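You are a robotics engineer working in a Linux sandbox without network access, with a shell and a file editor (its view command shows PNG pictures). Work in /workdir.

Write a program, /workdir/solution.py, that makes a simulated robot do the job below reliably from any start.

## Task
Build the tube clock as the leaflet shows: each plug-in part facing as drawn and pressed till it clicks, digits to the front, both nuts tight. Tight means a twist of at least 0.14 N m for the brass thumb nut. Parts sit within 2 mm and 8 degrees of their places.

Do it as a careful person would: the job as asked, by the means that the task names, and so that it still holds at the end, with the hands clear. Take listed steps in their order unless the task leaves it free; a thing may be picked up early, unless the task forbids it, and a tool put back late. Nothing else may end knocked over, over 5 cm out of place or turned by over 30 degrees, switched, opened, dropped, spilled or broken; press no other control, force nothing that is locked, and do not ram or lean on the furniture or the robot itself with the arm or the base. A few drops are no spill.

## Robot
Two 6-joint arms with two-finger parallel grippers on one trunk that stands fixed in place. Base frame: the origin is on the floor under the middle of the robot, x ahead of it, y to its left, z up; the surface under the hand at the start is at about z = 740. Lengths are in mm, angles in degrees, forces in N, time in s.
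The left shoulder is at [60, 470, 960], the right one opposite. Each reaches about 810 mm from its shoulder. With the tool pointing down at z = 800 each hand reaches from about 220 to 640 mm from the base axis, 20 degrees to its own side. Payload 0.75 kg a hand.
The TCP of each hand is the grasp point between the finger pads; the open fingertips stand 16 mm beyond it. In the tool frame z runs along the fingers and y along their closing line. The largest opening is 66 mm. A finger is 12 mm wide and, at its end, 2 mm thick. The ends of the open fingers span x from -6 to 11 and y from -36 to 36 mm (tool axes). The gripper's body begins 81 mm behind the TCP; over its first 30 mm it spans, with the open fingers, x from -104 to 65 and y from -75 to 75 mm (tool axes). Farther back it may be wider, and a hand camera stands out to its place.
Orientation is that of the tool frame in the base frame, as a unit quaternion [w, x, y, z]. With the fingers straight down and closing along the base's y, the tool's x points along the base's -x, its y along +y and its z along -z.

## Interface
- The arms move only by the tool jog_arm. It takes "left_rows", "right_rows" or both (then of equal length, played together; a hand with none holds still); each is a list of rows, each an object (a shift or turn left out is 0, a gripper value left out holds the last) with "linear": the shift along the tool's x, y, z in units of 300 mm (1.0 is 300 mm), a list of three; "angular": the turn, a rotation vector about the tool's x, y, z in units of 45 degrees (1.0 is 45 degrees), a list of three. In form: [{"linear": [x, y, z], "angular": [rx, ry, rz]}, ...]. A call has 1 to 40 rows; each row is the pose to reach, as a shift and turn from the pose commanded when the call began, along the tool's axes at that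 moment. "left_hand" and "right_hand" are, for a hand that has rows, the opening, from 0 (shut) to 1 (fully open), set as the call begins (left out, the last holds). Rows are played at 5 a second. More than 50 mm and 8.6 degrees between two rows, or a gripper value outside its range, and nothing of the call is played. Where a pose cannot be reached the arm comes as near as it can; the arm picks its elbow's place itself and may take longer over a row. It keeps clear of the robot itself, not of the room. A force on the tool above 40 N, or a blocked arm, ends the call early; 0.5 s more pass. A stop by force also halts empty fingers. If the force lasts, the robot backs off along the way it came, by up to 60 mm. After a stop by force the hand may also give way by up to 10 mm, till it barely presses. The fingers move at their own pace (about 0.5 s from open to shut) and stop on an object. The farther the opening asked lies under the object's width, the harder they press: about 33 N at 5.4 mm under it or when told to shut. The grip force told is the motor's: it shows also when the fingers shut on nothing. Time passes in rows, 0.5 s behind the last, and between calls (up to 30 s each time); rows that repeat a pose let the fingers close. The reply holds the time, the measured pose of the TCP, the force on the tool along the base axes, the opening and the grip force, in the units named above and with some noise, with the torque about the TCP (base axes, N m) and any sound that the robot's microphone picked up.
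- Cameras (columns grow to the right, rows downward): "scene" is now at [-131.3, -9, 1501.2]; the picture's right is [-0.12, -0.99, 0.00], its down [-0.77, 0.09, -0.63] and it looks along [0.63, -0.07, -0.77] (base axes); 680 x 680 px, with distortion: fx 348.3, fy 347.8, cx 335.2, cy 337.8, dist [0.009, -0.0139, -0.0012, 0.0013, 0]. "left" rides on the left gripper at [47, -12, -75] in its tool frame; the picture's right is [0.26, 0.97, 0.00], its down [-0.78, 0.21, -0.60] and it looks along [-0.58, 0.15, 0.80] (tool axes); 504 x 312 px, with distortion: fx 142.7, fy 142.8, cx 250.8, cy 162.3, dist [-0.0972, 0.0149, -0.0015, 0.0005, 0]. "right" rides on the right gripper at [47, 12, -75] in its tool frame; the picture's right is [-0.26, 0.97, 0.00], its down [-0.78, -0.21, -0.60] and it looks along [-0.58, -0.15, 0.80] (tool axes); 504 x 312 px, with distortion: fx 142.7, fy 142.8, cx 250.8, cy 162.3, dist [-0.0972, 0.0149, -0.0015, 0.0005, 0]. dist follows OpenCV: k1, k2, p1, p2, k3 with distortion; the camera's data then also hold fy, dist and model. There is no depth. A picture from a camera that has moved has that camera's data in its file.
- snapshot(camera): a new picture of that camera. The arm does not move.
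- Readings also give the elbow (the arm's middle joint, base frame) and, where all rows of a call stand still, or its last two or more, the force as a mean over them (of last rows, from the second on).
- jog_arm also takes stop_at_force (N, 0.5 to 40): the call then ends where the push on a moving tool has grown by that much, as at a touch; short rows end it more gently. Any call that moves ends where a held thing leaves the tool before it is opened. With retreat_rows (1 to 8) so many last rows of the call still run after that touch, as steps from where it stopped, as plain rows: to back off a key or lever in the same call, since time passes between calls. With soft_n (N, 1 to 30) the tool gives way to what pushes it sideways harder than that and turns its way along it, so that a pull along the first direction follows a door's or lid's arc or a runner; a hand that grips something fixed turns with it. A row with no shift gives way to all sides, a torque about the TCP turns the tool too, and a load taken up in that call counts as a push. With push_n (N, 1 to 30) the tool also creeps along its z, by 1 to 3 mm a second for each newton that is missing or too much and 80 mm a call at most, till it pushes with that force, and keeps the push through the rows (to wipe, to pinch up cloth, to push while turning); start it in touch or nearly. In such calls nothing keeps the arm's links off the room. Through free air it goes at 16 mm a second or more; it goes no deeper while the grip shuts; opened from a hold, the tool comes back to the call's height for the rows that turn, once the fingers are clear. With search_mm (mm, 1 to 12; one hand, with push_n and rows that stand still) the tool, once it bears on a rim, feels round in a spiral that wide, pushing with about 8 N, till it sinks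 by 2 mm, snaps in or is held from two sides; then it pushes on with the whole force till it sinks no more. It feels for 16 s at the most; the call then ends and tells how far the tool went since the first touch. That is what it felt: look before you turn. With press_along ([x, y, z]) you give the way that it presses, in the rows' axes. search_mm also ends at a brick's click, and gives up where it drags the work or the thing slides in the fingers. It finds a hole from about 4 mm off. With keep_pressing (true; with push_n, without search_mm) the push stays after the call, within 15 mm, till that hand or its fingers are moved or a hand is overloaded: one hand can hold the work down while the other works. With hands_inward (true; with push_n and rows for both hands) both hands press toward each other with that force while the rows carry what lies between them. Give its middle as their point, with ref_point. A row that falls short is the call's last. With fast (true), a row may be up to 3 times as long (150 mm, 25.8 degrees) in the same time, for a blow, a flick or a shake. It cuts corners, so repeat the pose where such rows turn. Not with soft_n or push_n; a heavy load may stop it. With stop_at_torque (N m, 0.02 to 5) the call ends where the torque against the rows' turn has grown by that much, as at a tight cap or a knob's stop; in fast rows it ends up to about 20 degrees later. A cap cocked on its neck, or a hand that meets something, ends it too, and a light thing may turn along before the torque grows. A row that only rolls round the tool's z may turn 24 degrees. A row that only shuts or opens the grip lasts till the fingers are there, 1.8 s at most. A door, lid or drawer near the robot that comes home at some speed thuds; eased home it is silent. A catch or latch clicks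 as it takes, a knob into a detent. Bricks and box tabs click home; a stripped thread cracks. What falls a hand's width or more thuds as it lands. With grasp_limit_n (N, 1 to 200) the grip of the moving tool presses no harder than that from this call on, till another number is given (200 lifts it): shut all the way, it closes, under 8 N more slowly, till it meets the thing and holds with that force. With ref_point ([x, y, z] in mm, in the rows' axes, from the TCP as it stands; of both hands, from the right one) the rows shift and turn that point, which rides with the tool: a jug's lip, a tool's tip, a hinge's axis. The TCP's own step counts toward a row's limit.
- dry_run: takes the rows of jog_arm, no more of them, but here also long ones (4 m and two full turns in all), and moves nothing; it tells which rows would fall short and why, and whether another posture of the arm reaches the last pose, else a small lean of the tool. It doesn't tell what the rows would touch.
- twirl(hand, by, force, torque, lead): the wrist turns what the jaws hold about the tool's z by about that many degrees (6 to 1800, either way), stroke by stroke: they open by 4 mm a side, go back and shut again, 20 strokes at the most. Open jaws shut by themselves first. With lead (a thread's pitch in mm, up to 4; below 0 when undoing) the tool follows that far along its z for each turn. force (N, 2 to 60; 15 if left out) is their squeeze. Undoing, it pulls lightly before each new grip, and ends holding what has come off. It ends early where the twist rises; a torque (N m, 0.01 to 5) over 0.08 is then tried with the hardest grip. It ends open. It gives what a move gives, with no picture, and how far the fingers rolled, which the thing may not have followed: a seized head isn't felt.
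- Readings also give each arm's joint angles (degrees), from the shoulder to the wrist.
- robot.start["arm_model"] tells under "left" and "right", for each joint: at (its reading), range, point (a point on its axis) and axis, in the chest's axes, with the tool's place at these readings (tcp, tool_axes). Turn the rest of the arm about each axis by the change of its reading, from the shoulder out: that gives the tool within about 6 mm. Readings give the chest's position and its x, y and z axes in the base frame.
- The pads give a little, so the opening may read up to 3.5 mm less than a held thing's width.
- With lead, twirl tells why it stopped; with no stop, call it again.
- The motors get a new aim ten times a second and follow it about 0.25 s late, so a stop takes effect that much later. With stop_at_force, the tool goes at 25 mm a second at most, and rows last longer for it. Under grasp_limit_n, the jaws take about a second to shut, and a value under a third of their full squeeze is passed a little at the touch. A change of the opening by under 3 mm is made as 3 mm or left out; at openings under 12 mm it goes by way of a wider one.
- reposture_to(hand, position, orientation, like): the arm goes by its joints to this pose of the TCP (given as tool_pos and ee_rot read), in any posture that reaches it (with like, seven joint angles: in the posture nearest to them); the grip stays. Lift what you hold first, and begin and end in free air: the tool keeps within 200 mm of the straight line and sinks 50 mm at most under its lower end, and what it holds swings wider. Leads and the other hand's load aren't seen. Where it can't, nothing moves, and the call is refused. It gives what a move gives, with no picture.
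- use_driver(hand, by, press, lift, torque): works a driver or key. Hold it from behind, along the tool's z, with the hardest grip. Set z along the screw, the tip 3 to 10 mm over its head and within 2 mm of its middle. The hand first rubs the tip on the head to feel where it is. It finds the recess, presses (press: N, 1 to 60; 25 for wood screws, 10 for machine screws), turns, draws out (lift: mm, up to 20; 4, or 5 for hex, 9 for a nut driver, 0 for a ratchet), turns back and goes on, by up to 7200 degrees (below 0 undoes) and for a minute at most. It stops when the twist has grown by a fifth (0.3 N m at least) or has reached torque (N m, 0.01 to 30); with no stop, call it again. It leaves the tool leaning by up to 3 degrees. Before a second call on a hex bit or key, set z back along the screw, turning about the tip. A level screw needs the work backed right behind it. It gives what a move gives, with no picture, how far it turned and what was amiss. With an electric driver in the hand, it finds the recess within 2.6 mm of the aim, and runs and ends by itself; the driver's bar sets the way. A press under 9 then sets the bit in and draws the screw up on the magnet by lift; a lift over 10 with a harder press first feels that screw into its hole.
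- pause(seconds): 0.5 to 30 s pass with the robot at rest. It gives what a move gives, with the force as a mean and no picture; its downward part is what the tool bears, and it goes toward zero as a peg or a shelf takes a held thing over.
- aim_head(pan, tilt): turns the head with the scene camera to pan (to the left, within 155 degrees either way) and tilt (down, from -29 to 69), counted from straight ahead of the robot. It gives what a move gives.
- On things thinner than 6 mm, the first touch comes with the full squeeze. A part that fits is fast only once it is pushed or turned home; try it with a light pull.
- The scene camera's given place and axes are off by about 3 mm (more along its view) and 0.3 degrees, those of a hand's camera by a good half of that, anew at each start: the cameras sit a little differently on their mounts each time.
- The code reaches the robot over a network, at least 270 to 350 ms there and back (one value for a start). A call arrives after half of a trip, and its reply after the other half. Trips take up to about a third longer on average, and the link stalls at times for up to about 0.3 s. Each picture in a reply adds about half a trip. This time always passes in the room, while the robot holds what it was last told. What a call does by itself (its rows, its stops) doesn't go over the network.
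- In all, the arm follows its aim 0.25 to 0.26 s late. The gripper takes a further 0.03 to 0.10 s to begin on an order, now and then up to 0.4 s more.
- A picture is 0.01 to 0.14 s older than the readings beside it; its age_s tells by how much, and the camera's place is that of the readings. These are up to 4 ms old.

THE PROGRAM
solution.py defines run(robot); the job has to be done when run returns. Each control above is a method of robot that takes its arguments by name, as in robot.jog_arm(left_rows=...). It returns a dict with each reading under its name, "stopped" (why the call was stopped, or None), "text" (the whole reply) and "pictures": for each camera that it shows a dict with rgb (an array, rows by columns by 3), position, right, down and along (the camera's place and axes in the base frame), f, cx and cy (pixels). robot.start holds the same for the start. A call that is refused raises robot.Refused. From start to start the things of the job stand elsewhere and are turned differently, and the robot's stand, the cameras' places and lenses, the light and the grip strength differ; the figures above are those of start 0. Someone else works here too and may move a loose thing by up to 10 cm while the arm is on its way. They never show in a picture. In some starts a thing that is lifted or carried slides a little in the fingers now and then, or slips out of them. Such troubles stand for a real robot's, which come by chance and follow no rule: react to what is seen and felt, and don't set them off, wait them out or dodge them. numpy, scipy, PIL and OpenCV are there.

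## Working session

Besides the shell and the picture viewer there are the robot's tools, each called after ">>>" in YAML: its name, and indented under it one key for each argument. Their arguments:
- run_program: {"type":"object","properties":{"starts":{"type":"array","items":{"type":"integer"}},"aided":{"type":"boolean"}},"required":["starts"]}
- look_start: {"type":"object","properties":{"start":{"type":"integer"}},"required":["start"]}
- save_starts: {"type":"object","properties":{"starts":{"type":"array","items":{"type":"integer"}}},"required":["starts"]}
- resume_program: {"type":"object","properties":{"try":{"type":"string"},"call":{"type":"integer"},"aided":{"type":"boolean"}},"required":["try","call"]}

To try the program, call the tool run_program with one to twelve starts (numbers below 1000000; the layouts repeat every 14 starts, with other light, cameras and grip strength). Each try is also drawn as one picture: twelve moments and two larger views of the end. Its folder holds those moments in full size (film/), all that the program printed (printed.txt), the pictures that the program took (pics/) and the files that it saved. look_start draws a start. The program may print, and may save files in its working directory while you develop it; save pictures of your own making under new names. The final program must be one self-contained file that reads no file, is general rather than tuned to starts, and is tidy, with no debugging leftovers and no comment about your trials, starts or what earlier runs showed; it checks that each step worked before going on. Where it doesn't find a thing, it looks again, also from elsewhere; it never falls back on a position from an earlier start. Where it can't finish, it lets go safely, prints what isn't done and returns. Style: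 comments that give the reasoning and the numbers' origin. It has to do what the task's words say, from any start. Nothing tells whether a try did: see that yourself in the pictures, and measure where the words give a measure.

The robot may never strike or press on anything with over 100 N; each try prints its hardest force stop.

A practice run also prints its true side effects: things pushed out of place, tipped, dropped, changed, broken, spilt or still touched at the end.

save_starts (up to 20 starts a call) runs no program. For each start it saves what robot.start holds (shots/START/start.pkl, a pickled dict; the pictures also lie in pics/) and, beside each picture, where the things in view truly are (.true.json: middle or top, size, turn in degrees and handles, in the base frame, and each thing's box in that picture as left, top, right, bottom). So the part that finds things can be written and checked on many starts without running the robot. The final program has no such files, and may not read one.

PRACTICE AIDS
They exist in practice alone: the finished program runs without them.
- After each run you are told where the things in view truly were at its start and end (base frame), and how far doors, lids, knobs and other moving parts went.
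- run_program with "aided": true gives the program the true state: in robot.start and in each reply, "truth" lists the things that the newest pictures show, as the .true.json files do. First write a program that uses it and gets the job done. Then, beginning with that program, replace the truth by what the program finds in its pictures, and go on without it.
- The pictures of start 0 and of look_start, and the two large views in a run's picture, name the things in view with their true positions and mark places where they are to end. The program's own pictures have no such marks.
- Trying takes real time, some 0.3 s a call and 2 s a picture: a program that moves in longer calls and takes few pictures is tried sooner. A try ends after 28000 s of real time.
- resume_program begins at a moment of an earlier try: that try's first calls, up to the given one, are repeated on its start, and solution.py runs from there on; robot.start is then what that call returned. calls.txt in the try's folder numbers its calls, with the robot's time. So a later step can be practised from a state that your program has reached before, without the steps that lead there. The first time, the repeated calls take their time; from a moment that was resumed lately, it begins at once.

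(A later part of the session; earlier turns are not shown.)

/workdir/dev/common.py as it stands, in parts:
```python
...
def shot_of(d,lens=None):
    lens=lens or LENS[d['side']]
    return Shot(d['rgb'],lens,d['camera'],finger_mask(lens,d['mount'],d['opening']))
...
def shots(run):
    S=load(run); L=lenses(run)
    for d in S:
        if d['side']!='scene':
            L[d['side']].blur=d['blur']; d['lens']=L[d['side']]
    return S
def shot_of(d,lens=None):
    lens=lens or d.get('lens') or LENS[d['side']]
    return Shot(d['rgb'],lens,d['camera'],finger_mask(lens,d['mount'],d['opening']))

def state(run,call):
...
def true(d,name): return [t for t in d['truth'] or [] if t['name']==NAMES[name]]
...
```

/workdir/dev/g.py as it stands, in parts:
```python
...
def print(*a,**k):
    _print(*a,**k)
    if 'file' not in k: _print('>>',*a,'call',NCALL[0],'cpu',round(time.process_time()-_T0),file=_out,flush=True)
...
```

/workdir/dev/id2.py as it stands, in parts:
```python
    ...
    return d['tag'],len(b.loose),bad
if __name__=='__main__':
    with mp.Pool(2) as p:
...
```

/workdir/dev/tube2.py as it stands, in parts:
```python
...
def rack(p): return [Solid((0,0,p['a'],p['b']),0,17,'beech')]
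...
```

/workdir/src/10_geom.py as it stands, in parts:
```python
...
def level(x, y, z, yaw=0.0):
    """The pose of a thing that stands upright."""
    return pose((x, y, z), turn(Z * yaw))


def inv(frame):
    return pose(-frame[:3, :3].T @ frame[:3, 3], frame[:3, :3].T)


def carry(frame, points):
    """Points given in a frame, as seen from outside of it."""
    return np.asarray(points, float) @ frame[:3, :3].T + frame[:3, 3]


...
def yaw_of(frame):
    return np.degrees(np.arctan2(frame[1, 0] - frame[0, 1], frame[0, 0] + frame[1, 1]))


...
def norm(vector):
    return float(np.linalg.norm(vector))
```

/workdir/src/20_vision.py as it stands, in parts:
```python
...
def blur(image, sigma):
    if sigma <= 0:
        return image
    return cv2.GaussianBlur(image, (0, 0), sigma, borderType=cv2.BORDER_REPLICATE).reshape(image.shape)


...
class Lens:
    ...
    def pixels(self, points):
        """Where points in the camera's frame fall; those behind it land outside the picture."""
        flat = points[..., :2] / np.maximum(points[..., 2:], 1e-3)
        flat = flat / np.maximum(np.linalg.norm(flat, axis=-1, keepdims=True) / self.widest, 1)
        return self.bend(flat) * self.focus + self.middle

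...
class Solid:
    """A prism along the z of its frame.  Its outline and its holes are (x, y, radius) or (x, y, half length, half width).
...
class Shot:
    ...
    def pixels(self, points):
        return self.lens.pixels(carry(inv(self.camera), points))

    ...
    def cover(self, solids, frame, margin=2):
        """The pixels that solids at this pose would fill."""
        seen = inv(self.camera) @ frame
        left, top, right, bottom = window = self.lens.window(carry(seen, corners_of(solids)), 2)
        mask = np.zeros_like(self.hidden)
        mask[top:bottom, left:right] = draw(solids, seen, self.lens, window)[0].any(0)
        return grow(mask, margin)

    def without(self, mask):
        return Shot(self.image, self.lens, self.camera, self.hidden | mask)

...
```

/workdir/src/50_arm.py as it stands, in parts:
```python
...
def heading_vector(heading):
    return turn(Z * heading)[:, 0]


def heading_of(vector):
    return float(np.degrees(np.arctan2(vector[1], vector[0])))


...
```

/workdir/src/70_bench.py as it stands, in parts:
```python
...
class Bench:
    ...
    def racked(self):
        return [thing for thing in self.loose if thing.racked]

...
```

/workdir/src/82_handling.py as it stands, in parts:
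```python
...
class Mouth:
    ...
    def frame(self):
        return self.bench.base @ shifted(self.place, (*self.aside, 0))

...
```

```bash
cd /workdir; cat src/85_steps.py; cat dev/x.py; cat dev/common.py dev/ed.py dev/stat.sh
```

```text
# ----------------------------------------------------------------------------
# The job.
# ----------------------------------------------------------------------------

# Where the base is built on: across the robot, digits toward it, near enough for both arms to reach all of it.
WORK_PLACE = level(300, -20, TABLE, -90)
# How nearly a part is aimed: about the play between it and its socket, hole or stud.
PLAY = {"sleeve": 0.6, "plate": 0.45, "nut": 0.6, "tube": 0.8}
# The torques at which tightening strokes stop.  The reading is some 0.03 N m unsure, so it takes two stops well
# over the 0.14 N m asked for; a weak grip slips on the knurl at about 0.2.
TORQUES = (0.2, 0.2, 0.2, 0.2, 0.18, 0.18, 0.17, 0.17)


class Job(Handling):
    def prepare(self):
        """Calibrates the arms and brings the base to where both can work on it."""
        first = self.nearest(self.bench.base)
        if first not in self.ready():
            self.learn_arms((first, VIEWS))
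        if self.astray(0) or self.in_the_way(self.bench.base):
            self.place_base()
            self.survey()
        self.learn_arms(*((arm, VIEWS[3:6] if arm in self.ready() else VIEWS) for arm in (first, self.other(first))))

    def astray(self, more):
        """Whether the base is too far from the work place or too near the deck; more widens the limits."""
        off = gap(self.bench.base, WORK_PLACE)
        return norm(off[:2]) > 90 + more or abs(off[5]) > 12 + more or off[0] < -10 - more

    def in_the_way(self, place):
        """The things that would leave a finger no room beside a base at that place."""
        return [thing for thing in self.bench.loose
                if room_around(carry(thing.frame, thing.cloud()), [(place, (110, 35, 50))]) < 18]

    def place_base(self):
        bench, hemmed_in = self.bench, self.in_the_way(self.bench.base)

        def cost(place):
            off = gap(place, WORK_PLACE)
            return 0.2 * abs(off[0]) + 0.15 * abs(off[1]) + 0.2 * abs(off[5]) + sum(
                100 if thing in hemmed_in or thing.racked or thing.kind.large else 12 for thing in self.in_the_way(place))

        place = min((nudged(WORK_PLACE, (x, y, 0, 0, 0, yaw)) for x in range(0, 61, 15) for y in range(-40, 61, 20)
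                     for yaw in (0, -10, 10)), key=cost)
        for thing in self.in_the_way(place):
            if thing not in hemmed_in:
                self.check_lie(thing)
                self.shift(thing, place)
        taken = self.take(Thing(KINDS["base"], upright(bench.base, TABLE)), [(0, place)])
        if taken is None:
            raise Trouble("the base is out of reach")
        self.see_held(taken[0], taken[0].look())
        self.set_down(*taken)

    def check_lie(self, thing):
        if thing.kind.part in self.bench.lost and not (thing.kind.large or thing.racked or thing.perched):
            self.stand_up(thing)

    def fetch(self, name):
        """Takes up a part of this kind.  Gives the arm and the part's pose on the base."""
        bench = self.bench
        if not bench.of_kind(name):
            self.hunt(name)
        # The near row of tubes goes first, as it hides the far one.
        thing = min(bench.of_kind(name), key=lambda thing: (not thing.perched, thing.racked, bench.misses(thing), thing.frame[0, 3]))
        self.check_lie(thing)
        for shifts in range(4):
            if name == "tube" and not thing.perched:
                self.face_tube(thing)
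            base = upright(bench.base, TABLE)
            taken = self.take(thing, [(self.seat_cost(name, seat), base @ seat @ level(0, 0, 0, yaw))
                                      for seat in bench.wanted(name) for yaw in (ALL_ROUND if thing.kind.round else [0])])
            if taken is not None:
                return taken[0], inv(base) @ taken[1]
            # If a handier place does not help, it may take the other arm to reach the seat.
            self.shift(thing, base, hand_over=shifts == 1)
        raise Trouble(f"no grip for the {name}")

    def seat_cost(self, name, seat):
        """A tube's seat beside another tube suits few grips, so it is filled as soon as one does."""
        beside = any(thing.kind.name == "tube" and apart(thing.frame, seat) < 30 for thing in self.bench.mounted)
        return 4.0 if name == "tube" and not beside else 0.0

    def book(self, thing, seat, height):
        thing.frame = pose((*seat[:2, 3], height))
        self.bench.mounted.append(thing)

    def push_home(self, arm, forces):
        """Presses harder and harder till the click."""
        for force in forces:
            if not self.link.latched:
                arm.press(-Z * force, TIP)

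    def set_module(self, arm, seat):
        """Sets a module into its socket, where it stands 2 mm lower than on the rim."""
        socket = Mouth(self.bench, seat, RIM, 0.4)
        rim = Mouth(self.bench, shifted(seat, (-3 * np.sign(seat[0, 3] - 10), 3, 0)), RIM, 1.0)
        self.hover(arm, rim)
        # Pictures leave the module's height in doubt along their line of sight, so it is felt on the rim first.
        higher = np.clip(self.land(arm, rim, 4), -2.5, 3.5)
        self.raise_held(arm, higher)
        for _ in self.pecks(arm, socket):
            self.land(arm, socket, 3)
            # The socket rubs; more than 5 N would tip a module that stands on the rim.
            arm.press(-4 * Z, TIP)
            # Fingertips that end low on the module meet the rim before it is down.
            if socket.depth(arm) > np.clip(carry(inv(arm.hold), PAD)[:, 2].min() - 0.8, 0.8, 1.5):
                return
            if socket.depth(arm) < -1.2 and higher > 1.5:
                # This is the rim, and at the first touch the module had slid off it into the socket.
                self.raise_held(arm, -2)
                higher -= 2

    @staticmethod
    def raise_held(arm, by):
        """Takes the held part to be that much higher, on the same line of sight."""
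        frame = arm.tool @ arm.hold
        sight = frame[:3, 3] - (arm.tool @ arm.mount)[:3, 3]
        arm.hold = inv(arm.tool) @ shifted(frame, sight * by / sight[2])

    def set_tube(self, arm, seat):
        """Takes a tube through its hole in the plate and into the ring under that."""
        self.insert(arm, Mouth(self.bench, seat, PLATE_TOP, PLAY["tube"]), PLATE_TOP - RIM)
        ring = Mouth(self.bench, seat, RING_TOP, 0.5)
        for count in self.pecks(arm, ring):
            if count:
                self.land(arm, ring, 4)
            arm.press(-8 * Z, TIP)
            if ring.depth(arm) > 2.3:
                return

    def plug_in(self, arm, seat):
        """Sets a module or a tube into its socket and presses it till it clicks."""
        bench, thing, self.link.latched = self.bench, arm.held, False
        tube = thing.kind.name == "tube"
        (self.set_tube if tube else self.set_module)(arm, seat)
        self.push_home(arm, (16, 21) if tube else (10,))
        thing.frame = bench.base @ shifted(seat, Z)
        bench.loose.append(thing)
        self.let_go(arm)
        if not self.link.latched:
            # The fingers cannot follow a module into its socket, so the last push comes from above.
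            self.press_on(carry(seat, Z * thing.kind.size[-1]), (8, 15, 21, 28))
        if not self.link.latched:
            raise Trouble(f"the {thing.kind.name} does not click home")
        bench.loose.remove(thing)
        self.book(thing, seat, SEATED)

    def press_on(self, point, forces):
        """Presses on a point of the clock with the shut fingers upright; leaning ones would press with a corner."""
        bench = self.bench
        arm = self.nearest(bench.base @ pose(point))
        grip = max((Grip(point[:2], pointing(heading), point[2], point[2] + 3).tool for heading in (0, 180)),
                   key=lambda grip: grip[:3, 0] @ (inv(bench.base) @ arm.tool)[:3, 0])
        arm.grip(0)
        self.go(arm, shifted(bench.base @ grip, 25 * Z))
        self.see_base(arm, arm.look())
        arm.move(shifted(bench.base @ grip, 8 * Z), pace=10)
        arm.settle(shifted(bench.base @ grip, 6 * Z), 0.8, 3)
        arm.move(shifted(bench.base @ grip, -2 * Z), pace=3, free=False)
        self.push_home(arm, forces)
        arm.ease()
        arm.move(arm.tool @ pose(-40 * Z), pace=8, free=False)

    def slip_on(self, arm, seat):
        """Lets a sleeve, the plate or a nut down over the studs.  A nut stops where its thread begins."""
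        thing = arm.held
        rest = NUT_LOOSE if thing.kind.name == "nut" else seat[2, 3]
        self.insert(arm, Mouth(self.bench, seat, STUD, PLAY[thing.kind.name]), STUD - rest)
        self.book(thing, seat, rest)
        self.let_go(arm, 16)

    def bed_plate(self, arm, plate):
        """The plate may hang askew on a stud; a light push beside that stud lets it drop."""
        for _ in range(3):
            holes = carry(self.see_mounted(arm, plate)[1], plate.kind.feet)
            high = holes[holes[:, 2].argmax()]
            if high[2] < PLATE_SEAT + 2.5:
                return
            self.link.latched = False
            self.press_on(np.array([0.85 * high[0], 12, PLATE_TOP]), (3,))
        raise Trouble("the plate does not lie flat on the sleeves")

    def mount(self, name):
        arm, seat = self.fetch(name)
        thing = arm.held
        if name in PLUGS or name == "tube":
            self.plug_in(arm, seat)
        else:
            self.slip_on(arm, seat)
        if name == "plate":
            self.bed_plate(arm, thing)
        print(f"{name}: in place")

    def mounted(self, name):
        return [thing for thing in self.bench.mounted if thing.kind.name == name]

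    def grip_mounted(self, thing, grip):
        """Grips a part of the clock; grip is the tool's pose from that part's foot.  Gives the arm."""
        bench, width = self.bench, 2 * thing.kind.size[0]
        arm = self.nearest(bench.base @ thing.frame)
        if apart(arm.tool, bench.base @ thing.frame @ grip) > 20 or arm.tool[2, 3] > (bench.base @ thing.frame @ grip)[2, 3] + 10:
            arm.grip(width + 13)
            above = 12 + thing.kind.size[-1] - carry(grip, TIP)[2]
            self.go(arm, bench.base @ thing.frame @ grip @ pose(-above * Z))
        else:
            arm.move(shifted(bench.base @ thing.frame @ grip, 4 * Z))
        self.see_base(arm, arm.look())
        self.descend(arm, bench.base @ thing.frame @ grip)
        arm.settle(bench.base @ thing.frame @ grip, 0.8, 2)
        arm.grip(0)
        if not -4.5 < arm.opening - width < 1.5:
            if arm.opening < 10 and thing.kind.name == "nut" and not thing.snug:
                bench.mounted.remove(thing)
                bench.lost["nut"] = arm.tool[:3, 3]
            self.let_go(arm, width + 13 - arm.opening)
            raise Trouble(f"the {thing.kind.name} is not between the fingers")
        arm.held, arm.emptied, arm.hold = thing, False, inv(grip)
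        return arm

    def grip_nut(self, nut, spin, aside=0.0):
        """Grips a nut from straight above at a spin of the wrist, so many mm off the wrist's axis."""
        at = self.bench.base @ nut.frame
        arm = self.nearest(at)
        return self.grip_mounted(nut, pose(19 * Z, pointing(arm.outward(at[:3, 3]) - spin - yaw_of(at)))
                                 @ pose((arm.bend[0, 3] - aside, arm.bend[1, 3], 0)))

    def loosen_grip(self, arm):
        arm.ease()
        arm.grip(34)
        arm.held = None

    def run_down(self, nut):
        """Turns a nut down by strokes of the wrist till it meets the plate.  A stroke fills one call's 40 rows."""
        for _ in range(12):
            arm = self.grip_nut(nut, -150)
            stroke = [arm.joints + angle * WRIST for angle in np.arange(1, 40) * 7.7]
            nut.snug = "torque" in str(arm.follow(stroke, hold=0, free=False, stop_at_torque=0.06)["stopped"])
            self.loosen_grip(arm)
            # The thread's pitch is 0.75 mm.
            nut.frame[2, 3] = max(nut.frame[2, 3] - 0.75 * (arm.joints[5] - stroke[0][5]) / 360, NUT_SEAT)
            if nut.snug:
                return arm.move(arm.tool @ pose(-40 * Z), pace=8)
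        raise Trouble("the nut does not come down")

    def tighten(self, nut):
        """Tightens a nut while the other hand holds the clock by the other one; the base alone turns at 0.16 N m."""
        far_nut = next(other for other in self.mounted("nut") if other is not nut)
        place, far = (self.bench.base @ thing.frame for thing in (nut, far_nut))
        heading = heading_of((place - far)[:3, 3])
        # The helping hand leans away from the working one.
        helper = self.grip_mounted(far_nut, Grip((0, 0), pointing(heading - yaw_of(far), 35), 2.5, 13).tool)
        # The hand's short side, the camera's, faces the other hand as far as the wrist's range allows.
        spin = np.clip(wrap(self.nearest(place).outward(place[:3, 3]) - heading) - 40, -165, 85)
        reached = []
        for torque in TORQUES:
            arm = self.grip_nut(nut, spin, 1.5)
            stroke = [arm.order + angle * WRIST for angle in np.arange(1, 40) * 1.5]
            if "torque" in str(arm.play(stroke, stop_at_torque=torque)["stopped"]):
                reached.append(torque)
            self.loosen_grip(arm)
            if len(reached) == 2:
                break
        self.let_go(arm, 0)
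        self.let_go(helper, 14)
        nut.snug = nut.done = len(reached) == 2
        if not nut.done:
            raise Trouble("the nut does not get tight")
        nut.frame[2, 3] = NUT_SEAT
        print(f"nut: tight at {min(reached)} N m")

    def align_tube(self, tube):
        """A tube that has turned a little in the fingers still clicks home; it is twisted to the front and pressed again.

        It is held from front and back, where its neighbours leave room.
        """
        for _ in range(4):
            error = self.see_facing(tube)
            if abs(error) < 4.5 and self.link.latched:
                tube.done = True
                return print(f"tube: {abs(error):.0f} degrees from the front")
            at = self.bench.base @ tube.frame
            arm = self.grip_mounted(tube, max((pose(61 * Z, pointing(heading + error / 2)) for heading in (0, 180)),
                                              key=lambda grip: self.nearest(at).leeway(at @ grip)))
            arm.play([arm.order + WRIST * error * min(step / 5, 1) for step in range(1, 8)])
            self.push_home(arm, (10, 16, 21))
            self.let_go(arm)
        raise Trouble("a tube does not come to face the front")

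    def build(self):
        """Does what is left of the leaflet's steps, in their order."""
        self.survey()
        if len(self.ready()) < 2:
            self.prepare()
        elif self.astray(15) and not self.mounted("plate"):
            # Someone has moved the base; once the plate is on, there is no taking it by its rings.
            self.place_base()
            self.survey()
        for name, _ in STEPS:
            while True:
                # A nut is run down at once, as it lies loose on its stud.
                for nut in self.mounted("nut"):
                    if not nut.snug:
                        self.run_down(nut)
                if not self.bench.wanted(name):
                    break
                self.mount(name)
            for thing in self.mounted(name):
                if name in ("nut", "tube") and not thing.done and thing.tries < 3:
                    thing.tries += 1
                    (self.tighten if name == "nut" else self.align_tube)(thing)
        for arm in self.arms:
            self.park(arm)

    def left_to_do(self):
        left = [f"{len(self.bench.wanted(name))} x {name}" for name, _ in STEPS if self.bench.wanted(name)]
        return left + [step for name, step in (("nut", "tightening a nut"), ("tube", "turning a tube to the front"))
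                       for thing in self.mounted(name) if not thing.done]
RESUME=('057_start43',118)
def alltubes(): return ' '.join(f"{t['centre']}/{t['tilt']}" for t in TRUTH.get('last') or [] if t['name']=='digit tube')
def main(job):
    b=job.bench; job.survey(); say(alltubes())
    for k,(h,aside) in enumerate(((15,0),(45,0),(60,8),(0,0),(60,30),(30,0))):
        thing=min(b.of_kind('tube'),key=lambda t:(not t.racked,t.frame[0,3]))
        say('=== DROP',k,thing.frame[:3,3])
        try:
            arm=job.nearest(thing.frame); arm.grip(WIDEST); job.see_rack(arm,job.tube_view(arm,thing.frame,0,30))
            job.face_tube(thing)
            arm,goal=job.take(thing,job.spare_places(thing,b.base),rough=True)
            arm.move(shifted(arm.tool,(-aside*.6,-aside*.8,h)))
            arm.grip(24); arm.held=None; arm.move(arm.tool@pose(-50*Z))
            arm.grip(WIDEST)
            for sl in ((0,10,0),(60,20,70),(-60,20,-70)): job.look_at(arm,b.rack[:3,3],15,160,*sl)
            say(n_(),alltubes()); next(job.head_pictures()); say(n_(),alltubes())
        except Trouble as t:
            print('Trouble',t); job.clear_hands()
            if thing in b.loose: b.loose.remove(thing)
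import sys; sys.path.insert(0,'/workdir/dev')
from view import *
import glob,json,os
from scipy.spatial.transform import Rotation
for _f in sorted(glob.glob('/workdir/src/[0-9]*.py')): exec(compile(open(_f).read(),_f,'exec'))
np.set_printoptions(suppress=True,precision=2,linewidth=200)
def q2R(q): return Rotation.from_quat([q[1],q[2],q[3],q[0]]).as_matrix()
def campose(p):
    u,_,v=np.linalg.svd(np.stack([p['right'],p['down'],p['along']],1)); return pose(p['position'],u@v)
def start(i): return pickle.load(open(f'/workdir/shots/{i}/start.pkl','rb'))
_S3=start(3); LENS={s:Lens(_S3['pictures'][s]) for s in ('left','right')}
def shot_of(d,lens=None):
    lens=lens or LENS[d['side']]
    return Shot(d['rgb'],lens,d['camera'],finger_mask(lens,d['mount'],d['opening']))
def crop(sh,p,r,size=240):
    c=sh.pixels(np.array(p,float)); k=size/(2*r*143/norm(np.array(p)-sh.camera[:3,3]))
    return cv2.warpAffine(sh.image,np.array([[k,0,size/2-k*c[0]],[0,k,size/2-k*c[1]]]),(size,size),flags=cv2.INTER_CUBIC)

def lenses(run):
    d=glob.glob(f'/workdir/runs/{run}*')[0]; L=pickle.load(open(d+'/lenses.pkl','rb')); out={}
    for k,v in L.items():
        if 'rgb' in v: out[k]=Lens(v)
        else: out[k]=Lens.__new__(Lens); out[k].__dict__.update(v)
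    return out
def shots(run):
    S=load(run); L=lenses(run)
    for d in S:
        if d['side']!='scene':
            L[d['side']].blur=d['blur']; d['lens']=L[d['side']]
    return S
def shot_of(d,lens=None):
    lens=lens or d.get('lens') or LENS[d['side']]
    return Shot(d['rgb'],lens,d['camera'],finger_mask(lens,d['mount'],d['opening']))

def state(run,call):
    d=glob.glob(f'/workdir/runs/{run}*')[0]; L=lenses(run); G=globals()
    class U(pickle.Unpickler):
        def find_class(self,m,n): return G[n] if m=='sol' else super().find_class(m,n)
        def persistent_load(self,i):
            if i[0]=='kind': return LIES[i[1]][i[2]] if len(i)>2 and i[2] else KINDS[i[1]]
            if i[0]=='robot': return None
            L[i[1]].blur=i[2]; return L[i[1]]
    return U(open(f'{d}/state{call}.pkl','rb')).load()
def states(run): return sorted(int(f.split('state')[-1][:-4]) for f in glob.glob(f'/workdir/runs/{run}*/state*.pkl'))
NAMES={'base':'clock base','plate':'gold cover plate','rack':'tube rack','chip':'controller chip','red module':'red power module','blue module':'blue timer module','buzzer':'round buzzer','sleeve':'black sleeve','nut':'brass thumb nut','tube':'digit tube'}
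def true(d,name): return [t for t in d['truth'] or [] if t['name']==NAMES[name]]
def trio(m,k=3): return [up(m.image,k),up(m.drawn,k),up(128+3*m.error,k)]
def sub(f,a,b,n=1):
    f='/workdir/src/'+f.removesuffix('.py')+'.py' if '/' not in f else f
    s=open(f).read(); assert s.count(a)>=1,(f,a); assert n!=1 or s.count(a)==1,(f,a,s.count(a)); open(f,'w').write(s.replace(a,b))
def cut(f,a,b,new):
    f='/workdir/src/'+f.removesuffix('.py')+'.py' if '/' not in f else f
    s=open(f).read(); assert s.count(a)==1,(f,a,s.count(a)); i=s.index(a); j=len(s) if b is None else s.index(b,i); open(f,'w').write(s[:i]+new+s[j:])
#!/bin/bash
# landings for each part
for d in /workdir/runs/$1*; do echo -n "$(basename $d): "; awk '/^== (chip|red|blue|buzzer|sleeve|plate|nut|tube)/{if(n!="")printf "%s%d ",n,c; n=substr($2,1,2); c=0} /^  land/{c++} /^>> Trouble/{c+=100} /^== align/{exit} END{printf "%s%d\n",n,c}' $d/out.txt; done
```

```bash
cd /workdir/dev; export OMP_NUM_THREADS=1; cat show.py; cat w6.py | head -40; python show.py 058_start43 3 1.3 33 34 35 37 38 39; cp ../v/a.png ../v/b.png; python show.py 059_start43 3 1.3 9 10 11 31 32 33
```

```text
from common import *
# usage: show.py run cols scale idx...   (crop round the fingertips; scale<=1.5 shows whole pictures)
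S=load(sys.argv[1]); cols=int(sys.argv[2]); k=float(sys.argv[3]); idx=[int(i) for i in sys.argv[4:]] or [i for i in range(len(S)) if S[i]['side']!='scene']
ims=[]
for i in idx:
    d=S[i]
    if d['side']=='scene' or k<=1.5: ims.append(up(d['rgb'],k)); continue
    c=LENS[d['side']].pixels(carry(inv(d['mount']),np.array([4.,0,18])))
    w,h=170,130; x0,y0=int(c[0]-w/2),int(c[1]-h*.55)
    ims.append(up(d['rgb'][y0:y0+h,x0:x0+w],k))
sheet(ims,cols,'/workdir/v/a.png',[f"{i} {S[i]['tag']}" for i in idx])
from common import *
PAINTS['smoke']=(115,105,100)
V={'old':LIES['tube'][1],
 'full':Kind("tube",[Solid((0,0,8.9),0,19.1,"black"),Solid((0,0,9.3),19.1,60,"smoke"),Solid((0,0,6.5),60,64,"smoke")],KINDS["tube"].size).toppled(90,0,12),
 'core':Kind("tube",[Solid((0,0,8.9),0,19.1,"black"),Solid((0,0,8.3),19.1,55,"smoke")],KINDS["tube"].size).toppled(90,0,12)}
def test(run,idx,F,start):
    S=shots(run)
    for i in idx:
        d=S[i]; sh=shot_of(d); s=f'{i}'
        for n,kind in V.items():
            frame=pose(start); scale=sh.lens.focus[0]/norm(frame[:3,3]-sh.camera[:3,3])
            f=[spot(sh,kind.solids,frame@level(0,0,0,y),48*scale) for y in kind.turns]
            Q={}
            for y,e in zip(kind.turns,f): Q.setdefault(round(y/90)%4,[]).append(e)
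            R=[]
            for q in Q.values():
                sc,st=max(q,key=first_of); m=fit(sh,kind.solids,st,(4,4,*ON_TABLE,10),(2,1,0))
                R.append((sc,merit(m,kind.solids),apart(m.frame,F),wrap(yaw_of(m.frame)-yaw_of(F))))
            good=[r for r in R if r[2]<8 and abs(r[3])<15]; bad=[r for r in R if r not in good]
            g=max(good,key=first_of) if good else (0,0,0,0)
            s+=f' | {n} ok spot {g[0]:.2f} merit {g[1]:.2f} ({g[2]:.1f},{g[3]:.0f}) bad {max(r[0] for r in bad):.2f} {max(r[1] for r in bad):.2f}'
        print(s,flush=True)
test('058_start43',(33,34,35,37,38,39,40,45),level(501,-116.5,740,-68),(520,-108,740))
S=shots('057_start44'); 
test('057_start44',(181,183,185,186,200,202),level(539,289,756,50),(528,290,756))
```

View /workdir/v/b.png

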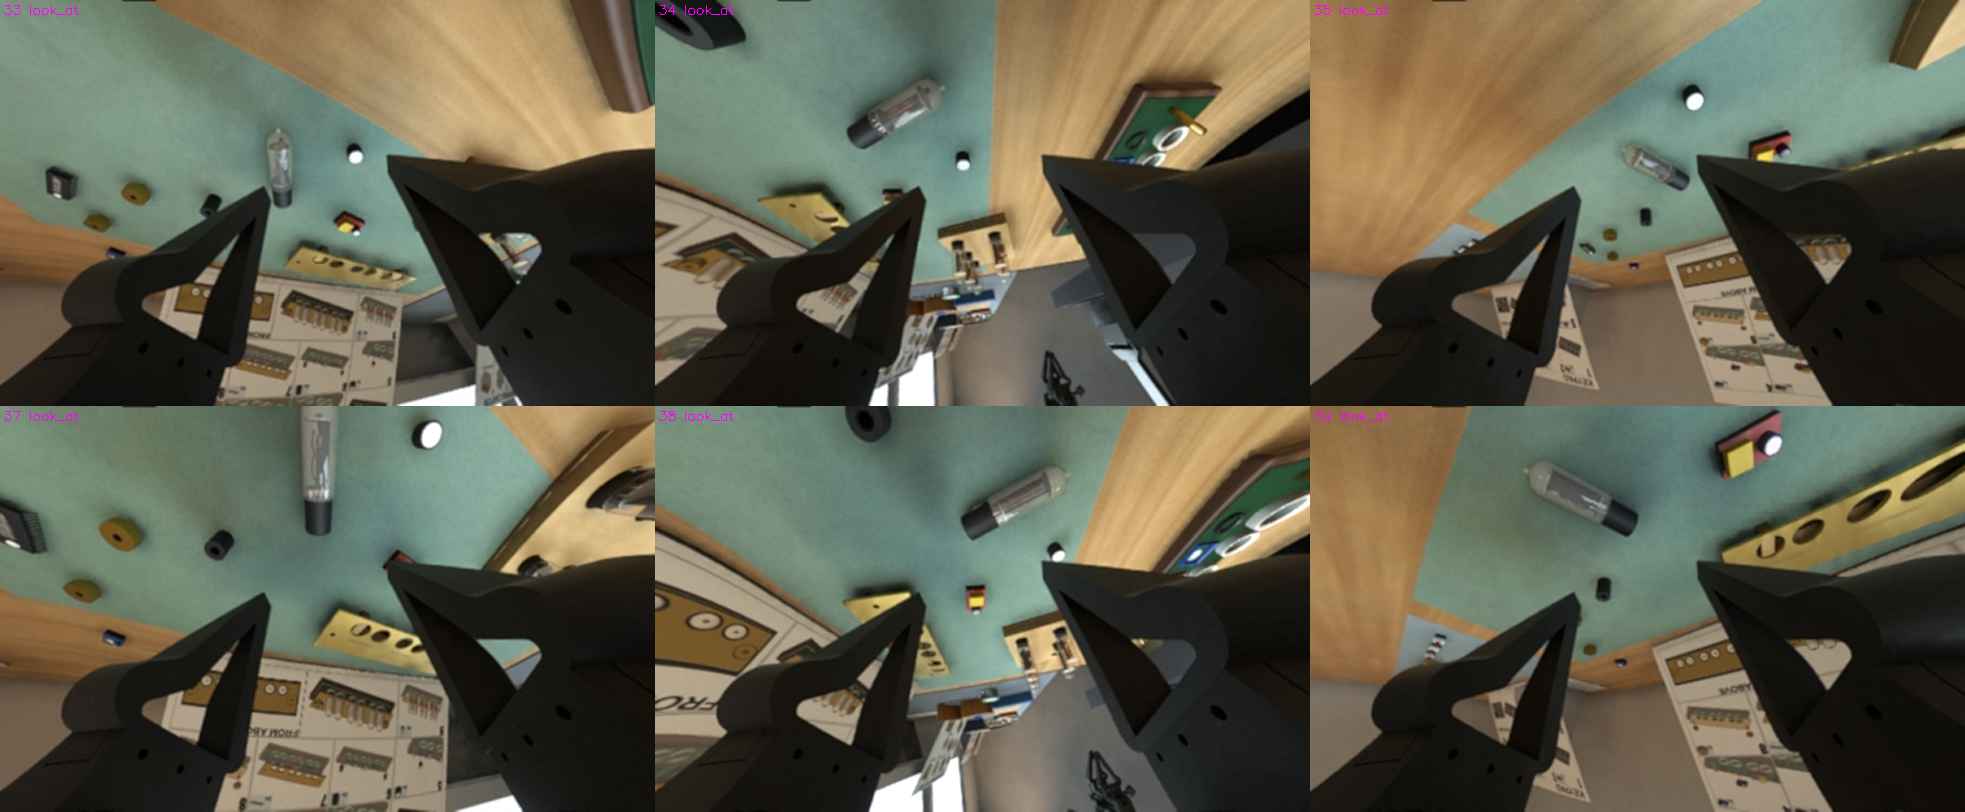

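View /workdir/v/a.png

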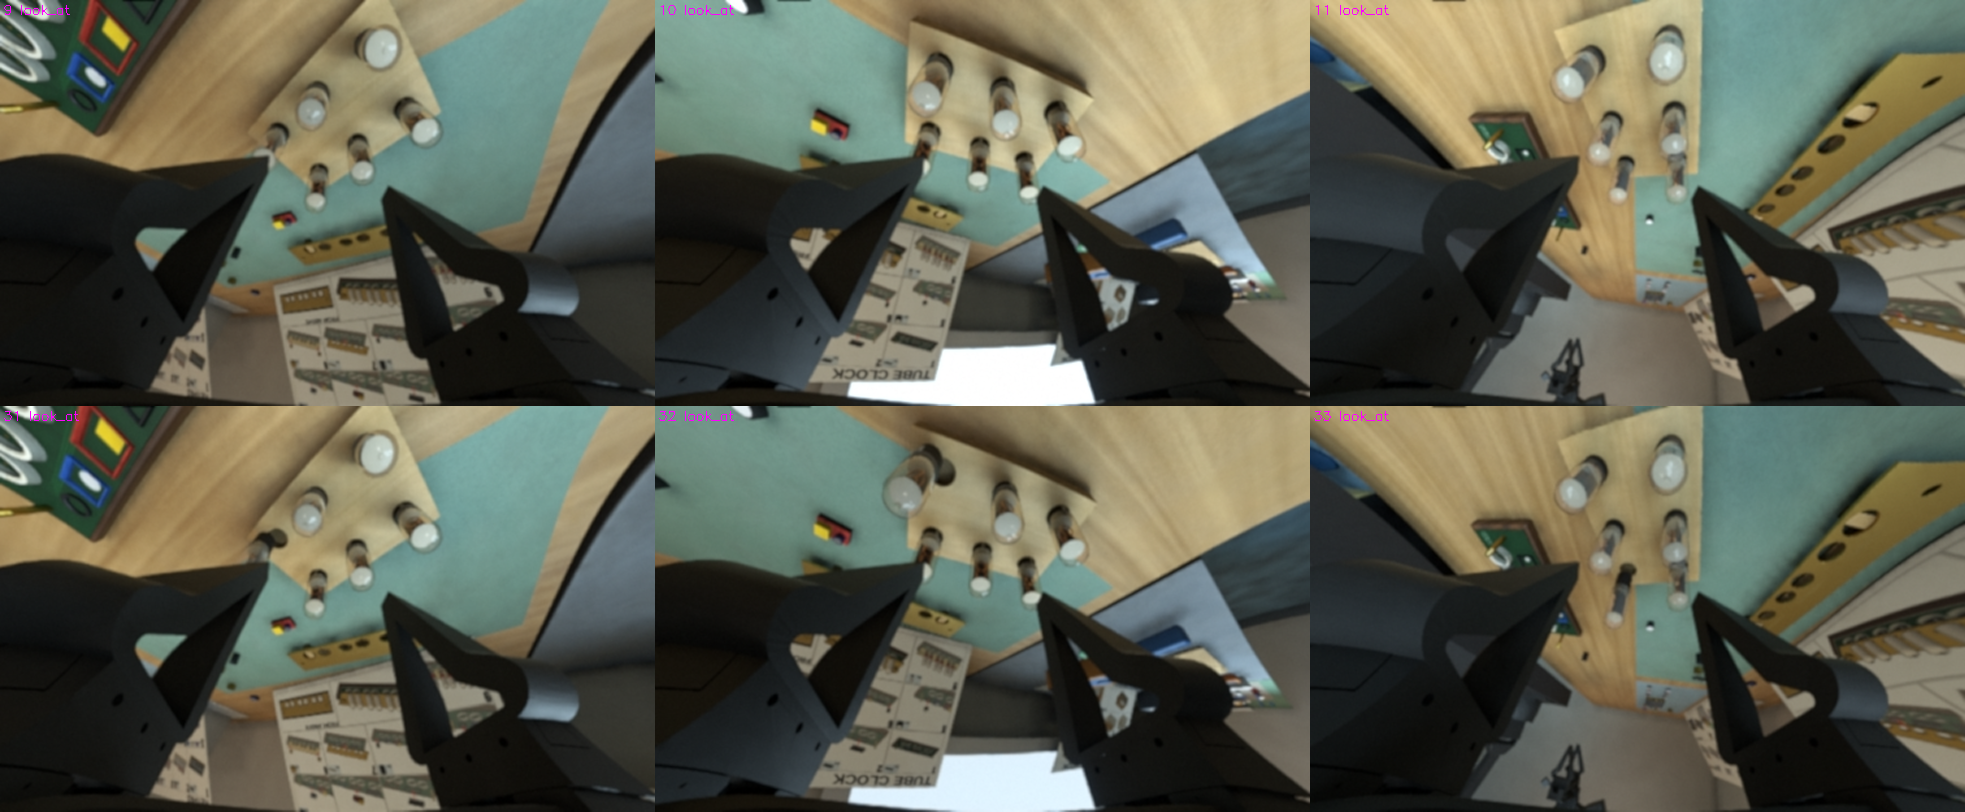

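```bash
cd /workdir/dev; export OMP_NUM_THREADS=1; cat > w7.py <<'E'
from common import *
import time
def tube_likeness(shot, feet, ways):
    aside = np.cross(ways, feet - shot.camera[:3, 3])
    aside /= np.linalg.norm(aside, axis=1, keepdims=True)
    along, across = np.meshgrid([-5, 4, 10, 16, 24, 33, 42, 51], [-12.5, -6, 6, 12.5], indexing="ij")
    at = shot.pixels(feet[:, None, None] + ways[:, None, None] * along[..., None] + aside[:, None, None] * across[..., None])
    picture = np.where(shot.hidden[..., None], np.nan, np.log(blur(shot.image, 0.7) + 20))
    colours = np.stack([map_coordinates(picture[..., k], (at[..., 1], at[..., 0]), order=1, cval=np.nan) for k in range(3)], -1)
    inner, outer = colours[:, :, 1:3], colours[:, :, ::3]
    foot = inner[:, 1:4].mean((1, 2, 3))
    terms = np.c_[(outer - inner)[:, 1:4].mean((1,3)).min(1), inner[:, 0].mean((1, 2)) - foot, inner[:, 4:].mean((1, 2,3)) - foot] / 0.7
    glass = np.minimum(np.linalg.norm(outer - inner, axis=-1)[:, 4:].min(2) / 0.3, 1).mean(1)
    return np.c_[np.clip(terms, -1, 1), glass]
def find_tube(shots, middle, span, ground):
    steps = np.arange(-span, span + 1, 2.0)
    places = np.array([(middle[0] + x, middle[1] + y, 0) for x in steps for y in steps])
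    places[:, 2] = ground(places)
    dark = []
    for shot in shots:
        at = shot.pixels(places + 9.5 * Z).T[::-1]
        dark.append(map_coordinates(np.where(shot.hidden, np.nan, blur(shot.image.mean(2), 1)), at, order=1, cval=np.nan))
    dark=np.array(dark); dark=np.where(np.isfinite(dark).sum(0)>=min(2,len(shots)),np.fmax.reduce(dark),999)
    places = places[np.argsort(dark)[:300]]
    ways = np.array([Z] + [heading_vector(h) for h in range(0, 360, 6)])
    feet = (places[:, None] + 9.5 * (Z - ways)).reshape(-1, 3); W = np.tile(ways, (len(places), 1))
    T = np.array([tube_likeness(shot, feet, W) for shot in shots])
    t=np.nan_to_num(T,nan=0.3).mean(0)
    S = t@[.3,.1,.2,.4]
    return S,feet,W,t
def test(run,idx,mid,rack=None,mask=None):
    S=shots(run); sh=[shot_of(S[i]) for i in idx]
    tr=[t for i in idx for t in true(S[i],'tube')]
    tr={tuple(np.round(t['centre'])):t for t in tr}.values()
    if mask:
        sh=[s.without(np.any([s.cover([Solid((0,0,9.5),11,66,'glass')],level(*t['centre'][:2],745),1) for t in tr if norm(np.subtract(t['centre'][:2],mask))>12],0)) for s in sh]
    def ground(p):
        if rack is None: return 740
        q=np.abs(carry(inv(rack),p)); return 740+16*((q[:,0]<70)&(q[:,1]<48))
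    t0=time.time(); Sc,feet,W,t=find_tube(sh,np.array(mid),100 if len(idx)>1 else 40,ground)
    print(run,idx,'t %.1f'%(time.time()-t0),[(t['centre'],t['tilt']) for t in tr if t['tilt'] or mask and norm(np.subtract(t['centre'][:2],mask))<12])
    done=[]
    for k in np.argsort(-Sc):
        c=feet[k]+W[k]*33.5
        if all(norm(c-a)>15 or W[k]@b<.9 for a,b in done):
            done.append((c,W[k])); print('   %.2f'%Sc[k],c,'up' if W[k][2]>.5 else round(heading_of(W[k])),t[k])
        if len(done)==3: break
def rk(run,i):
    t=true(shots(run)[i],'rack')[0]; return level(*t['centre'][:2],740,t['yaw'])
if __name__=='__main__':
    test('058_start43',(33,34,35),(520,-108)); test('058_start43',(37,38,39),(520,-108))
    for i in (33,37,38,39,40,45): test('058_start43',(i,),(520,-108))
    R=rk('059_start43',10); print(R[:2,3],[t['centre'] for t in true(shots('059_start43')[32],'tube')])
    test('059_start43',(31,32,33),R[:2,3],R,(429,37))
    for t in true(shots('059_start43')[10],'tube'): test('059_start43',(9,10,11),R[:2,3],R,t['centre'][:2])
    R=rk('057_start44',185); test('057_start44',(181,183,185),(528,290),R)
E
timeout 500 python w7.py
```

```text
058_start43 (33, 34, 35) t 1.6 [([502.0, -118.0, 750.0], 90)]
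   0.49 [ 581.84 -151.94  749.5 ] 42 [0.71 0.77 0.53 0.24]
   0.49 [ 546.58 -180.11  749.5 ] -144 [0.73 0.53 0.77 0.15]
   0.48 [586.99 -38.52 749.5 ] 78 [0.23 0.41 0.31 0.77]
058_start43 (37, 38, 39) t 1.6 [([502.0, -118.0, 750.0], 90)]
   0.86 [ 504.07 -115.76  749.5 ] -156 [1.   1.   1.   0.66]
   0.64 [ 544.83 -100.58  749.5 ] 18 [1.   1.   1.   0.09]
   0.63 [519.01 -84.52 749.5 ] 102 [0.95 0.84 1.   0.14]
058_start43 (33,) t 0.4 [([502.0, -118.0, 750.0], 90)]
   0.60 [ 500.07 -117.76  749.5 ] -156 [0.3  0.27 0.87 0.78]
   0.50 [547.93 -96.24 749.5 ] 24 [0.3  0.88 1.   0.3 ]
   0.47 [ 510.13 -106.51  749.5 ] -174 [0.3  0.83 0.52 0.47]
058_start43 (37,) t 0.6 [([502.0, -118.0, 750.0], 90)]
   0.94 [ 502.07 -115.76  749.5 ] -156 [0.91 1.   1.   0.92]
   0.82 [ 518.  -110.   773.5] up [0.95 1.   0.37 0.91]
   0.65 [ 544.83 -100.58  749.5 ] 18 [1.   1.   1.   0.12]
058_start43 (38,) t 0.5 [([502.0, -118.0, 750.0], 90)]
   0.93 [ 502.58 -122.11  749.5 ] -144 [0.91 1.   0.86 0.97]
   0.80 [ 524.  -116.   773.5] up [1.   0.84 1.   0.53]
   0.77 [ 502.13 -110.51  749.5 ] -174 [0.9  1.   1.   0.51]
058_start43 (39,) t 0.3 [([502.0, -118.0, 750.0], 90)]
   0.86 [ 502.07 -115.76  749.5 ] -156 [1.   1.   1.   0.64]
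   0.71 [ 543.48 -103.01  749.5 ] 12 [1.   1.   1.   0.28]
   0.69 [ 500.13 -103.49  749.5 ] 174 [0.9  1.   0.96 0.33]
058_start43 (40,) t 0.7 [([502.0, -118.0, 750.0], 90)]
   0.95 [ 501.17 -115.42  749.5 ] -162 [0.95 1.   1.   0.91]
   0.71 [545.93 -96.24 749.5 ] 24 [0.97 1.   1.   0.3 ]
   0.70 [ 520.  -108.   773.5] up [0.85 0.72 0.78 0.54]
058_start43 (45,) t 0.6 [([502.0, -118.0, 750.0], 90)]
   0.93 [ 501.17 -115.42  749.5 ] -162 [0.87 1.   1.   0.92]
   0.71 [ 520.  -108.   773.5] up [0.88 0.91 0.71 0.53]
   0.64 [543.93 -98.24 749.5 ] 24 [0.88 1.   1.   0.18]Traceback (most recent call last):
  File "/workdir/dev/w7.py", line 53, in <module>
    R=rk('059_start43',10); print(R[:2,3],[t['centre'] for t in true(shots('059_start43')[32],'tube')])
  File "/workdir/dev/w7.py", line 49, in rk
    t=true(shots(run)[i],'rack')[0]; return level(*t['centre'][:2],740,t['yaw'])
      ~~~~~~~~~~~~~~~~~~~~~~~~~~^^^
IndexError: list index out of range
```

```bash
cd /workdir/dev; export OMP_NUM_THREADS=1; cat > w7.py <<'E'
from common import *
import time
def tube_likeness(shot, feet, ways):
    aside = np.cross(ways, feet - shot.camera[:3, 3])
    aside /= np.linalg.norm(aside, axis=1, keepdims=True)
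    along, across = np.meshgrid([-5, 4, 10, 16, 24, 33, 42, 51], [-12, -6.5, 6.5, 12], indexing="ij")
    at = shot.pixels(feet[:, None, None] + ways[:, None, None] * along[..., None] + aside[:, None, None] * across[..., None])
    picture = np.where(shot.hidden[..., None], np.nan, np.log(blur(shot.image, 0.7) + 20))
    colours = np.stack([map_coordinates(picture[..., k], (at[..., 1], at[..., 0]), order=1, cval=np.nan) for k in range(3)], -1)
    inner, outer = colours[:, :, 1:3], colours[:, :, ::3]
    foot = inner[:, 1:4].mean((1, 2, 3))
    terms = np.c_[(outer - inner)[:, 1:4].mean((1,3)).min(1), inner[:, 0].mean((1, 2)) - foot, inner[:, 4:].mean((1, 2,3)) - foot] / 0.7
    glass = np.minimum(np.linalg.norm(outer - inner, axis=-1)[:, 4:].min(2) / 0.3, 1)
    return np.nan_to_num(np.c_[np.clip(terms, -1, 1), glass],nan=.3)@[.3,.1,.2,.1,.1,.1,.1]
def find_tube(shots, middle, span, ground):
    steps = np.arange(-span, span + 1, 2.0)
    places = np.array([(middle[0] + x, middle[1] + y, 0) for x in steps for y in steps])
    places[:, 2] = ground(places)+9.5
    WAYS = np.array([Z] + [heading_vector(h) for h in range(0, 360, 6)]); finds=[]
    for shot in shots:
        at = shot.pixels(places).T[::-1]
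        light=map_coordinates(np.where(shot.hidden, 255, blur(shot.image.mean(2), 1)), at, order=1, cval=255)
        ways=np.tile(WAYS,(500,1)); feet=np.repeat(places[np.argsort(light)[:500]],len(WAYS),0)-9.5*ways
        sc=tube_likeness(shot,feet,ways); k=np.argsort(-sc)[:600]
        finds.append(np.c_[sc,feet+33.5*ways,ways][k])
    offers=np.vstack(finds)
    sup=[np.where((np.linalg.norm(offers[:,None,1:4]-f[:,1:4],axis=-1)<8)&(offers[:,4:]@f[:,4:].T>.94),f[:,0],.3).max(1) for f in finds]
    return np.mean(sup,0)+.1*offers[:,0]-.1,offers[:,1:4],offers[:,4:],np.transpose(sup)
def test(run,idx,mid,rack=None,mask=None):
    S=shots(run); sh=[shot_of(S[i]) for i in idx]
    tr=[t for i in range(idx[0],idx[-1]+2) for t in true(S[i],'tube')]
    tr={tuple(np.round(t['centre'])):t for t in tr}.values()
    if mask is not None:
        sh=[s.without(np.any([s.cover([Solid((0,0,9.5),11,66,'glass')],level(*t['centre'][:2],745),1) for t in tr if norm(np.subtract(t['centre'][:2],mask))>12],0)) for s in sh]
    def ground(p):
        if rack is None: return 740
        q=np.abs(carry(inv(rack),p)); return 740+16*((q[:,0]<70)&(q[:,1]<48))
    t0=time.time(); Sc,C,W,t=find_tube(sh,np.array(mid),100 if len(idx)>1 else 40,ground)
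    print(run,idx,'t %.1f'%(time.time()-t0),[(t['centre'],t['tilt']) for t in tr if t['tilt'] or mask is not None and norm(np.subtract(t['centre'][:2],mask))<12])
    done=[]
    for k in np.argsort(-Sc):
        c=C[k]
        if all(norm(c-a)>15 or W[k]@b<.9 for a,b in done):
            done.append((c,W[k])); print('   %.2f'%Sc[k],c,'up' if W[k][2]>.5 else round(heading_of(W[k])),t[k])
        if len(done)==3: break
def rk(run,i):
    S=shots(run); t=next(t for d in S[i::-1] for t in true(d,'rack')); return level(*t['centre'][:2],740,t['yaw'])
if __name__=='__main__':
    test('058_start43',(33,34,35),(520,-108)); test('058_start43',(37,38,39),(520,-108))
    R=rk('059_start43',10); print(R[:2,3],[t['centre'] for t in true(shots('059_start43')[34],'tube')])
    test('059_start43',(31,32,33),R[:2,3],R,(429,37))
    for t in true(shots('059_start43')[12],'tube'): test('059_start43',(9,10,11),R[:2,3],R,t['centre'][:2])
    test('059_start43',(9,10,11),R[:2,3],R,(0,0))
    R=rk('057_start44',185); test('057_start44',(181,183,185),(528,290),R)
E
timeout 500 python w7.py
```

```text
058_start43 (33, 34, 35) t 1.7 [([502.0, -118.0, 750.0], 90)]
   0.75 [ 504.07 -117.76  749.5 ] -156 [0.57 0.87 0.83]
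   0.61 [ 500.13 -115.49  749.5 ] 174 [0.49 0.68 0.83]
   0.53 [540.   -17.22 749.5 ] 60 [0.77 0.3  0.65]
058_start43 (37, 38, 39) t 1.7 [([502.0, -118.0, 750.0], 90)]
   0.91 [ 504.07 -115.76  749.5 ] -156 [0.95 0.91 0.87]
   0.78 [ 509.89 -125.42  749.5 ] -126 [0.77 0.9  0.78]
   0.74 [ 518.  -110.   773.5] up [0.84 0.78 0.64]Traceback (most recent call last):
  File "/workdir/dev/w7.py", line 50, in <module>
    R=rk('059_start43',10); print(R[:2,3],[t['centre'] for t in true(shots('059_start43')[34],'tube')])
  File "/workdir/dev/w7.py", line 47, in rk
    S=shots(run); t=next(t for d in S[i::-1] for t in true(d,'rack')); return level(*t['centre'][:2],740,t['yaw'])
                    ~~~~^^^^^^^^^^^^^^^^^^^^^^^^^^^^^^^^^^^^^^^^^^^^^
StopIteration
```

```bash
cd /workdir/dev; export OMP_NUM_THREADS=1; cat ../runs/059_start43/out.txt | cut -c1-330 | head -40; python - <<'E'
from common import *
for run,call in (('057_start43',118),('057_start44',981)):
    j=state(run,call); print(run,j.bench.rack[:3,3],yaw_of(j.bench.rack),[t.frame[:2,3] for t in j.bench.racked()])
E
```

```text
survey #0 base err [-0.6 1.1 0.0] 0.4 slee [-0.7 1.3 -0.0]|slee [-0.6 1.8 0.0]|nut [-1.2 -1.1 0.0]|red  [1.4 1.1 0.0] -2.0|nut [1.0 1.9 0.0]|chip [1.2 -0.8 -0.0] 4.0|blue [4.2 0.7 -0.5] -97.0|buzz [1.1 0.4 0.0]|plat [0.7 1.2 0.0] 0.6 rack 
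[413.0, 138.0, 778.0]/0 [423.0, 93.0, 778.0]/0 [432.0, 48.0, 778.0]/0 [463.0, 149.0, 778.0]/0 [473.0, 104.0, 778.0]/0 [483.0, 59.0, 778.0]/0
=== DROP 0 [412.7 139.3 745.0]
  face #5 4 views 0.93 err [-1.9 2.0 0.8] 0.6
  plan tube [411.1 140.0] -69.41 left lean -0 roll -0 w 19.0 to [390.0 200.0] leeway 32.05 39.88
   loose #6 tube 0.85 moved [-0.0 0.0 0.0] err [-1.9 2.1 0.8] 0.6
   loose #7 tube 0.79 moved [-0.4 0.2 -0.0] err [-2.4 2.2 0.8] 0.6
   gripped #8 0.85 moved [-0.3 0.3 0.0 -0.0] tip 44.98 err [-2.1 3.1 0.8] 0.6
  took tube open 17.5 grip 33.5 call 153
#11 [413.0, 138.0, 778.0]/0 [423.0, 93.0, 778.0]/0 [432.0, 48.0, 778.0]/0 [463.0, 149.0, 778.0]/0 [473.0, 104.0, 778.0]/0 [483.0, 59.0, 778.0]/0
#12 [413.0, 138.0, 778.0]/0 [423.0, 93.0, 778.0]/0 [432.0, 48.0, 778.0]/0 [463.0, 149.0, 778.0]/0 [473.0, 104.0, 778.0]/0 [483.0, 59.0, 778.0]/0
=== DROP 1 [420.8 95.0 745.8]
  face #16 3 views 0.9 err [-0.5 2.1 0.5] 1.0
  plan tube [421.5 95.1] -90.98 left lean -0 roll -0 w 19.0 to [340.0 175.0] leeway 25.07 40.65
   loose #17 tube 0.84 moved [-0.3 -0.2 -0.0] err [-0.7 1.9 0.5] 1.0
   loose #18 tube 0.82 moved [-0.0 0.2 -0.0] err [-0.8 2.1 0.5] 1.0
   gripped #19 0.8 moved [0.2 0.1 0.0 -0.0] tip 44.8 err [-0.9 2.4 0.5] 1.0
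  took tube open 17.2 grip 33.6 call 194
#22 [412.0, 138.0, 778.0]/0 [422.0, 93.0, 778.0]/0 [432.0, 48.0, 778.0]/0 [463.0, 149.0, 778.0]/0 [473.0, 104.0, 778.0]/0 [483.0, 59.0, 778.0]/0
#23 [412.0, 138.0, 778.0]/0 [422.0, 93.0, 778.0]/0 [432.0, 48.0, 778.0]/0 [463.0, 149.0, 778.0]/0 [473.0, 104.0, 778.0]/0 [483.0, 59.0, 778.0]/0
=== DROP 2 [431.1 49.9 745.5]
  face #27 3 views 0.91 err [-0.8 2.2 0.7] -1.1
  plan tube [431.2 50.2] -54.14 left lean -0 roll -0 w 19.0 to [340.0 175.0] leeway 16.35 40.65
   loose #28 tube 0.83 moved [0.2 -0.3 -0.0] err [-0.7 1.9 0.7] -1.1
   loose #29 tube 0.76 moved [-0.7 1.3 -0.0] err [-1.3 3.2 0.7] -1.1
   gripped #30 0.82 moved [-1.9 0.2 -0.0 -0.0] tip 45.04 err [-1.1 2.6 0.7] -1.1 tilt 1
  took tube open 17.2 grip 32.8 call 236
#33 [413.0, 136.0, 778.0]/0 [422.0, 91.0, 778.0]/0 [429.0, 37.0, 790.0]/0 [463.0, 149.0, 778.0]/0 [474.0, 103.0, 778.0]/0 [484.0, 58.0, 778.0]/0
#34 [413.0, 136.0, 778.0]/0 [422.0, 91.0, 778.0]/0 [429.0, 37.0, 790.0]/0 [463.0, 149.0, 778.0]/0 [474.0, 103.0, 778.0]/0 [484.0, 58.0, 778.0]/0
=== DROP 3 [462.7 151.3 745.7]
>> Trouble the rack is not where it was call 255 cpu 18
== recover call 255 last shot #35 last scores 0.76 0.82 0.46
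>", line 88, in _run_code bot_link.py", line 74, in <module>  line 2739, in run  line 2753, in main  line 1799, in see_rack
=== DROP 4 [472.4 106.3 745.7]
>> Trouble the rack is not where it was call 261 cpu 19
== recover call 261 last shot #36 last scores 0.76 0.82 0.46 0.49
>", line 88, in _run_code bot_link.py", line 74, in <module>  line 2739, in run  line 2753, in main  line 1799, in see_rack
=== DROP 5 [482.0 61.4 745.7]
   rack #37 0.51 1.0  z 0.36
   rack #38 0.52 1.0  z 0.5
057_start43 [448.09 100.08 740.  ] 102.50276453162544 [array([483.43,  60.8 ]), array([473.47, 105.71]), array([463.51, 150.62]), array([432.66,  49.54]), array([422.7 ,  94.45]), array([412.75, 139.36])]
057_start44 [576.34 273.04 740.12] 127.4578764240609 [array([624.96, 252.34]), array([596.98, 288.85])]
```

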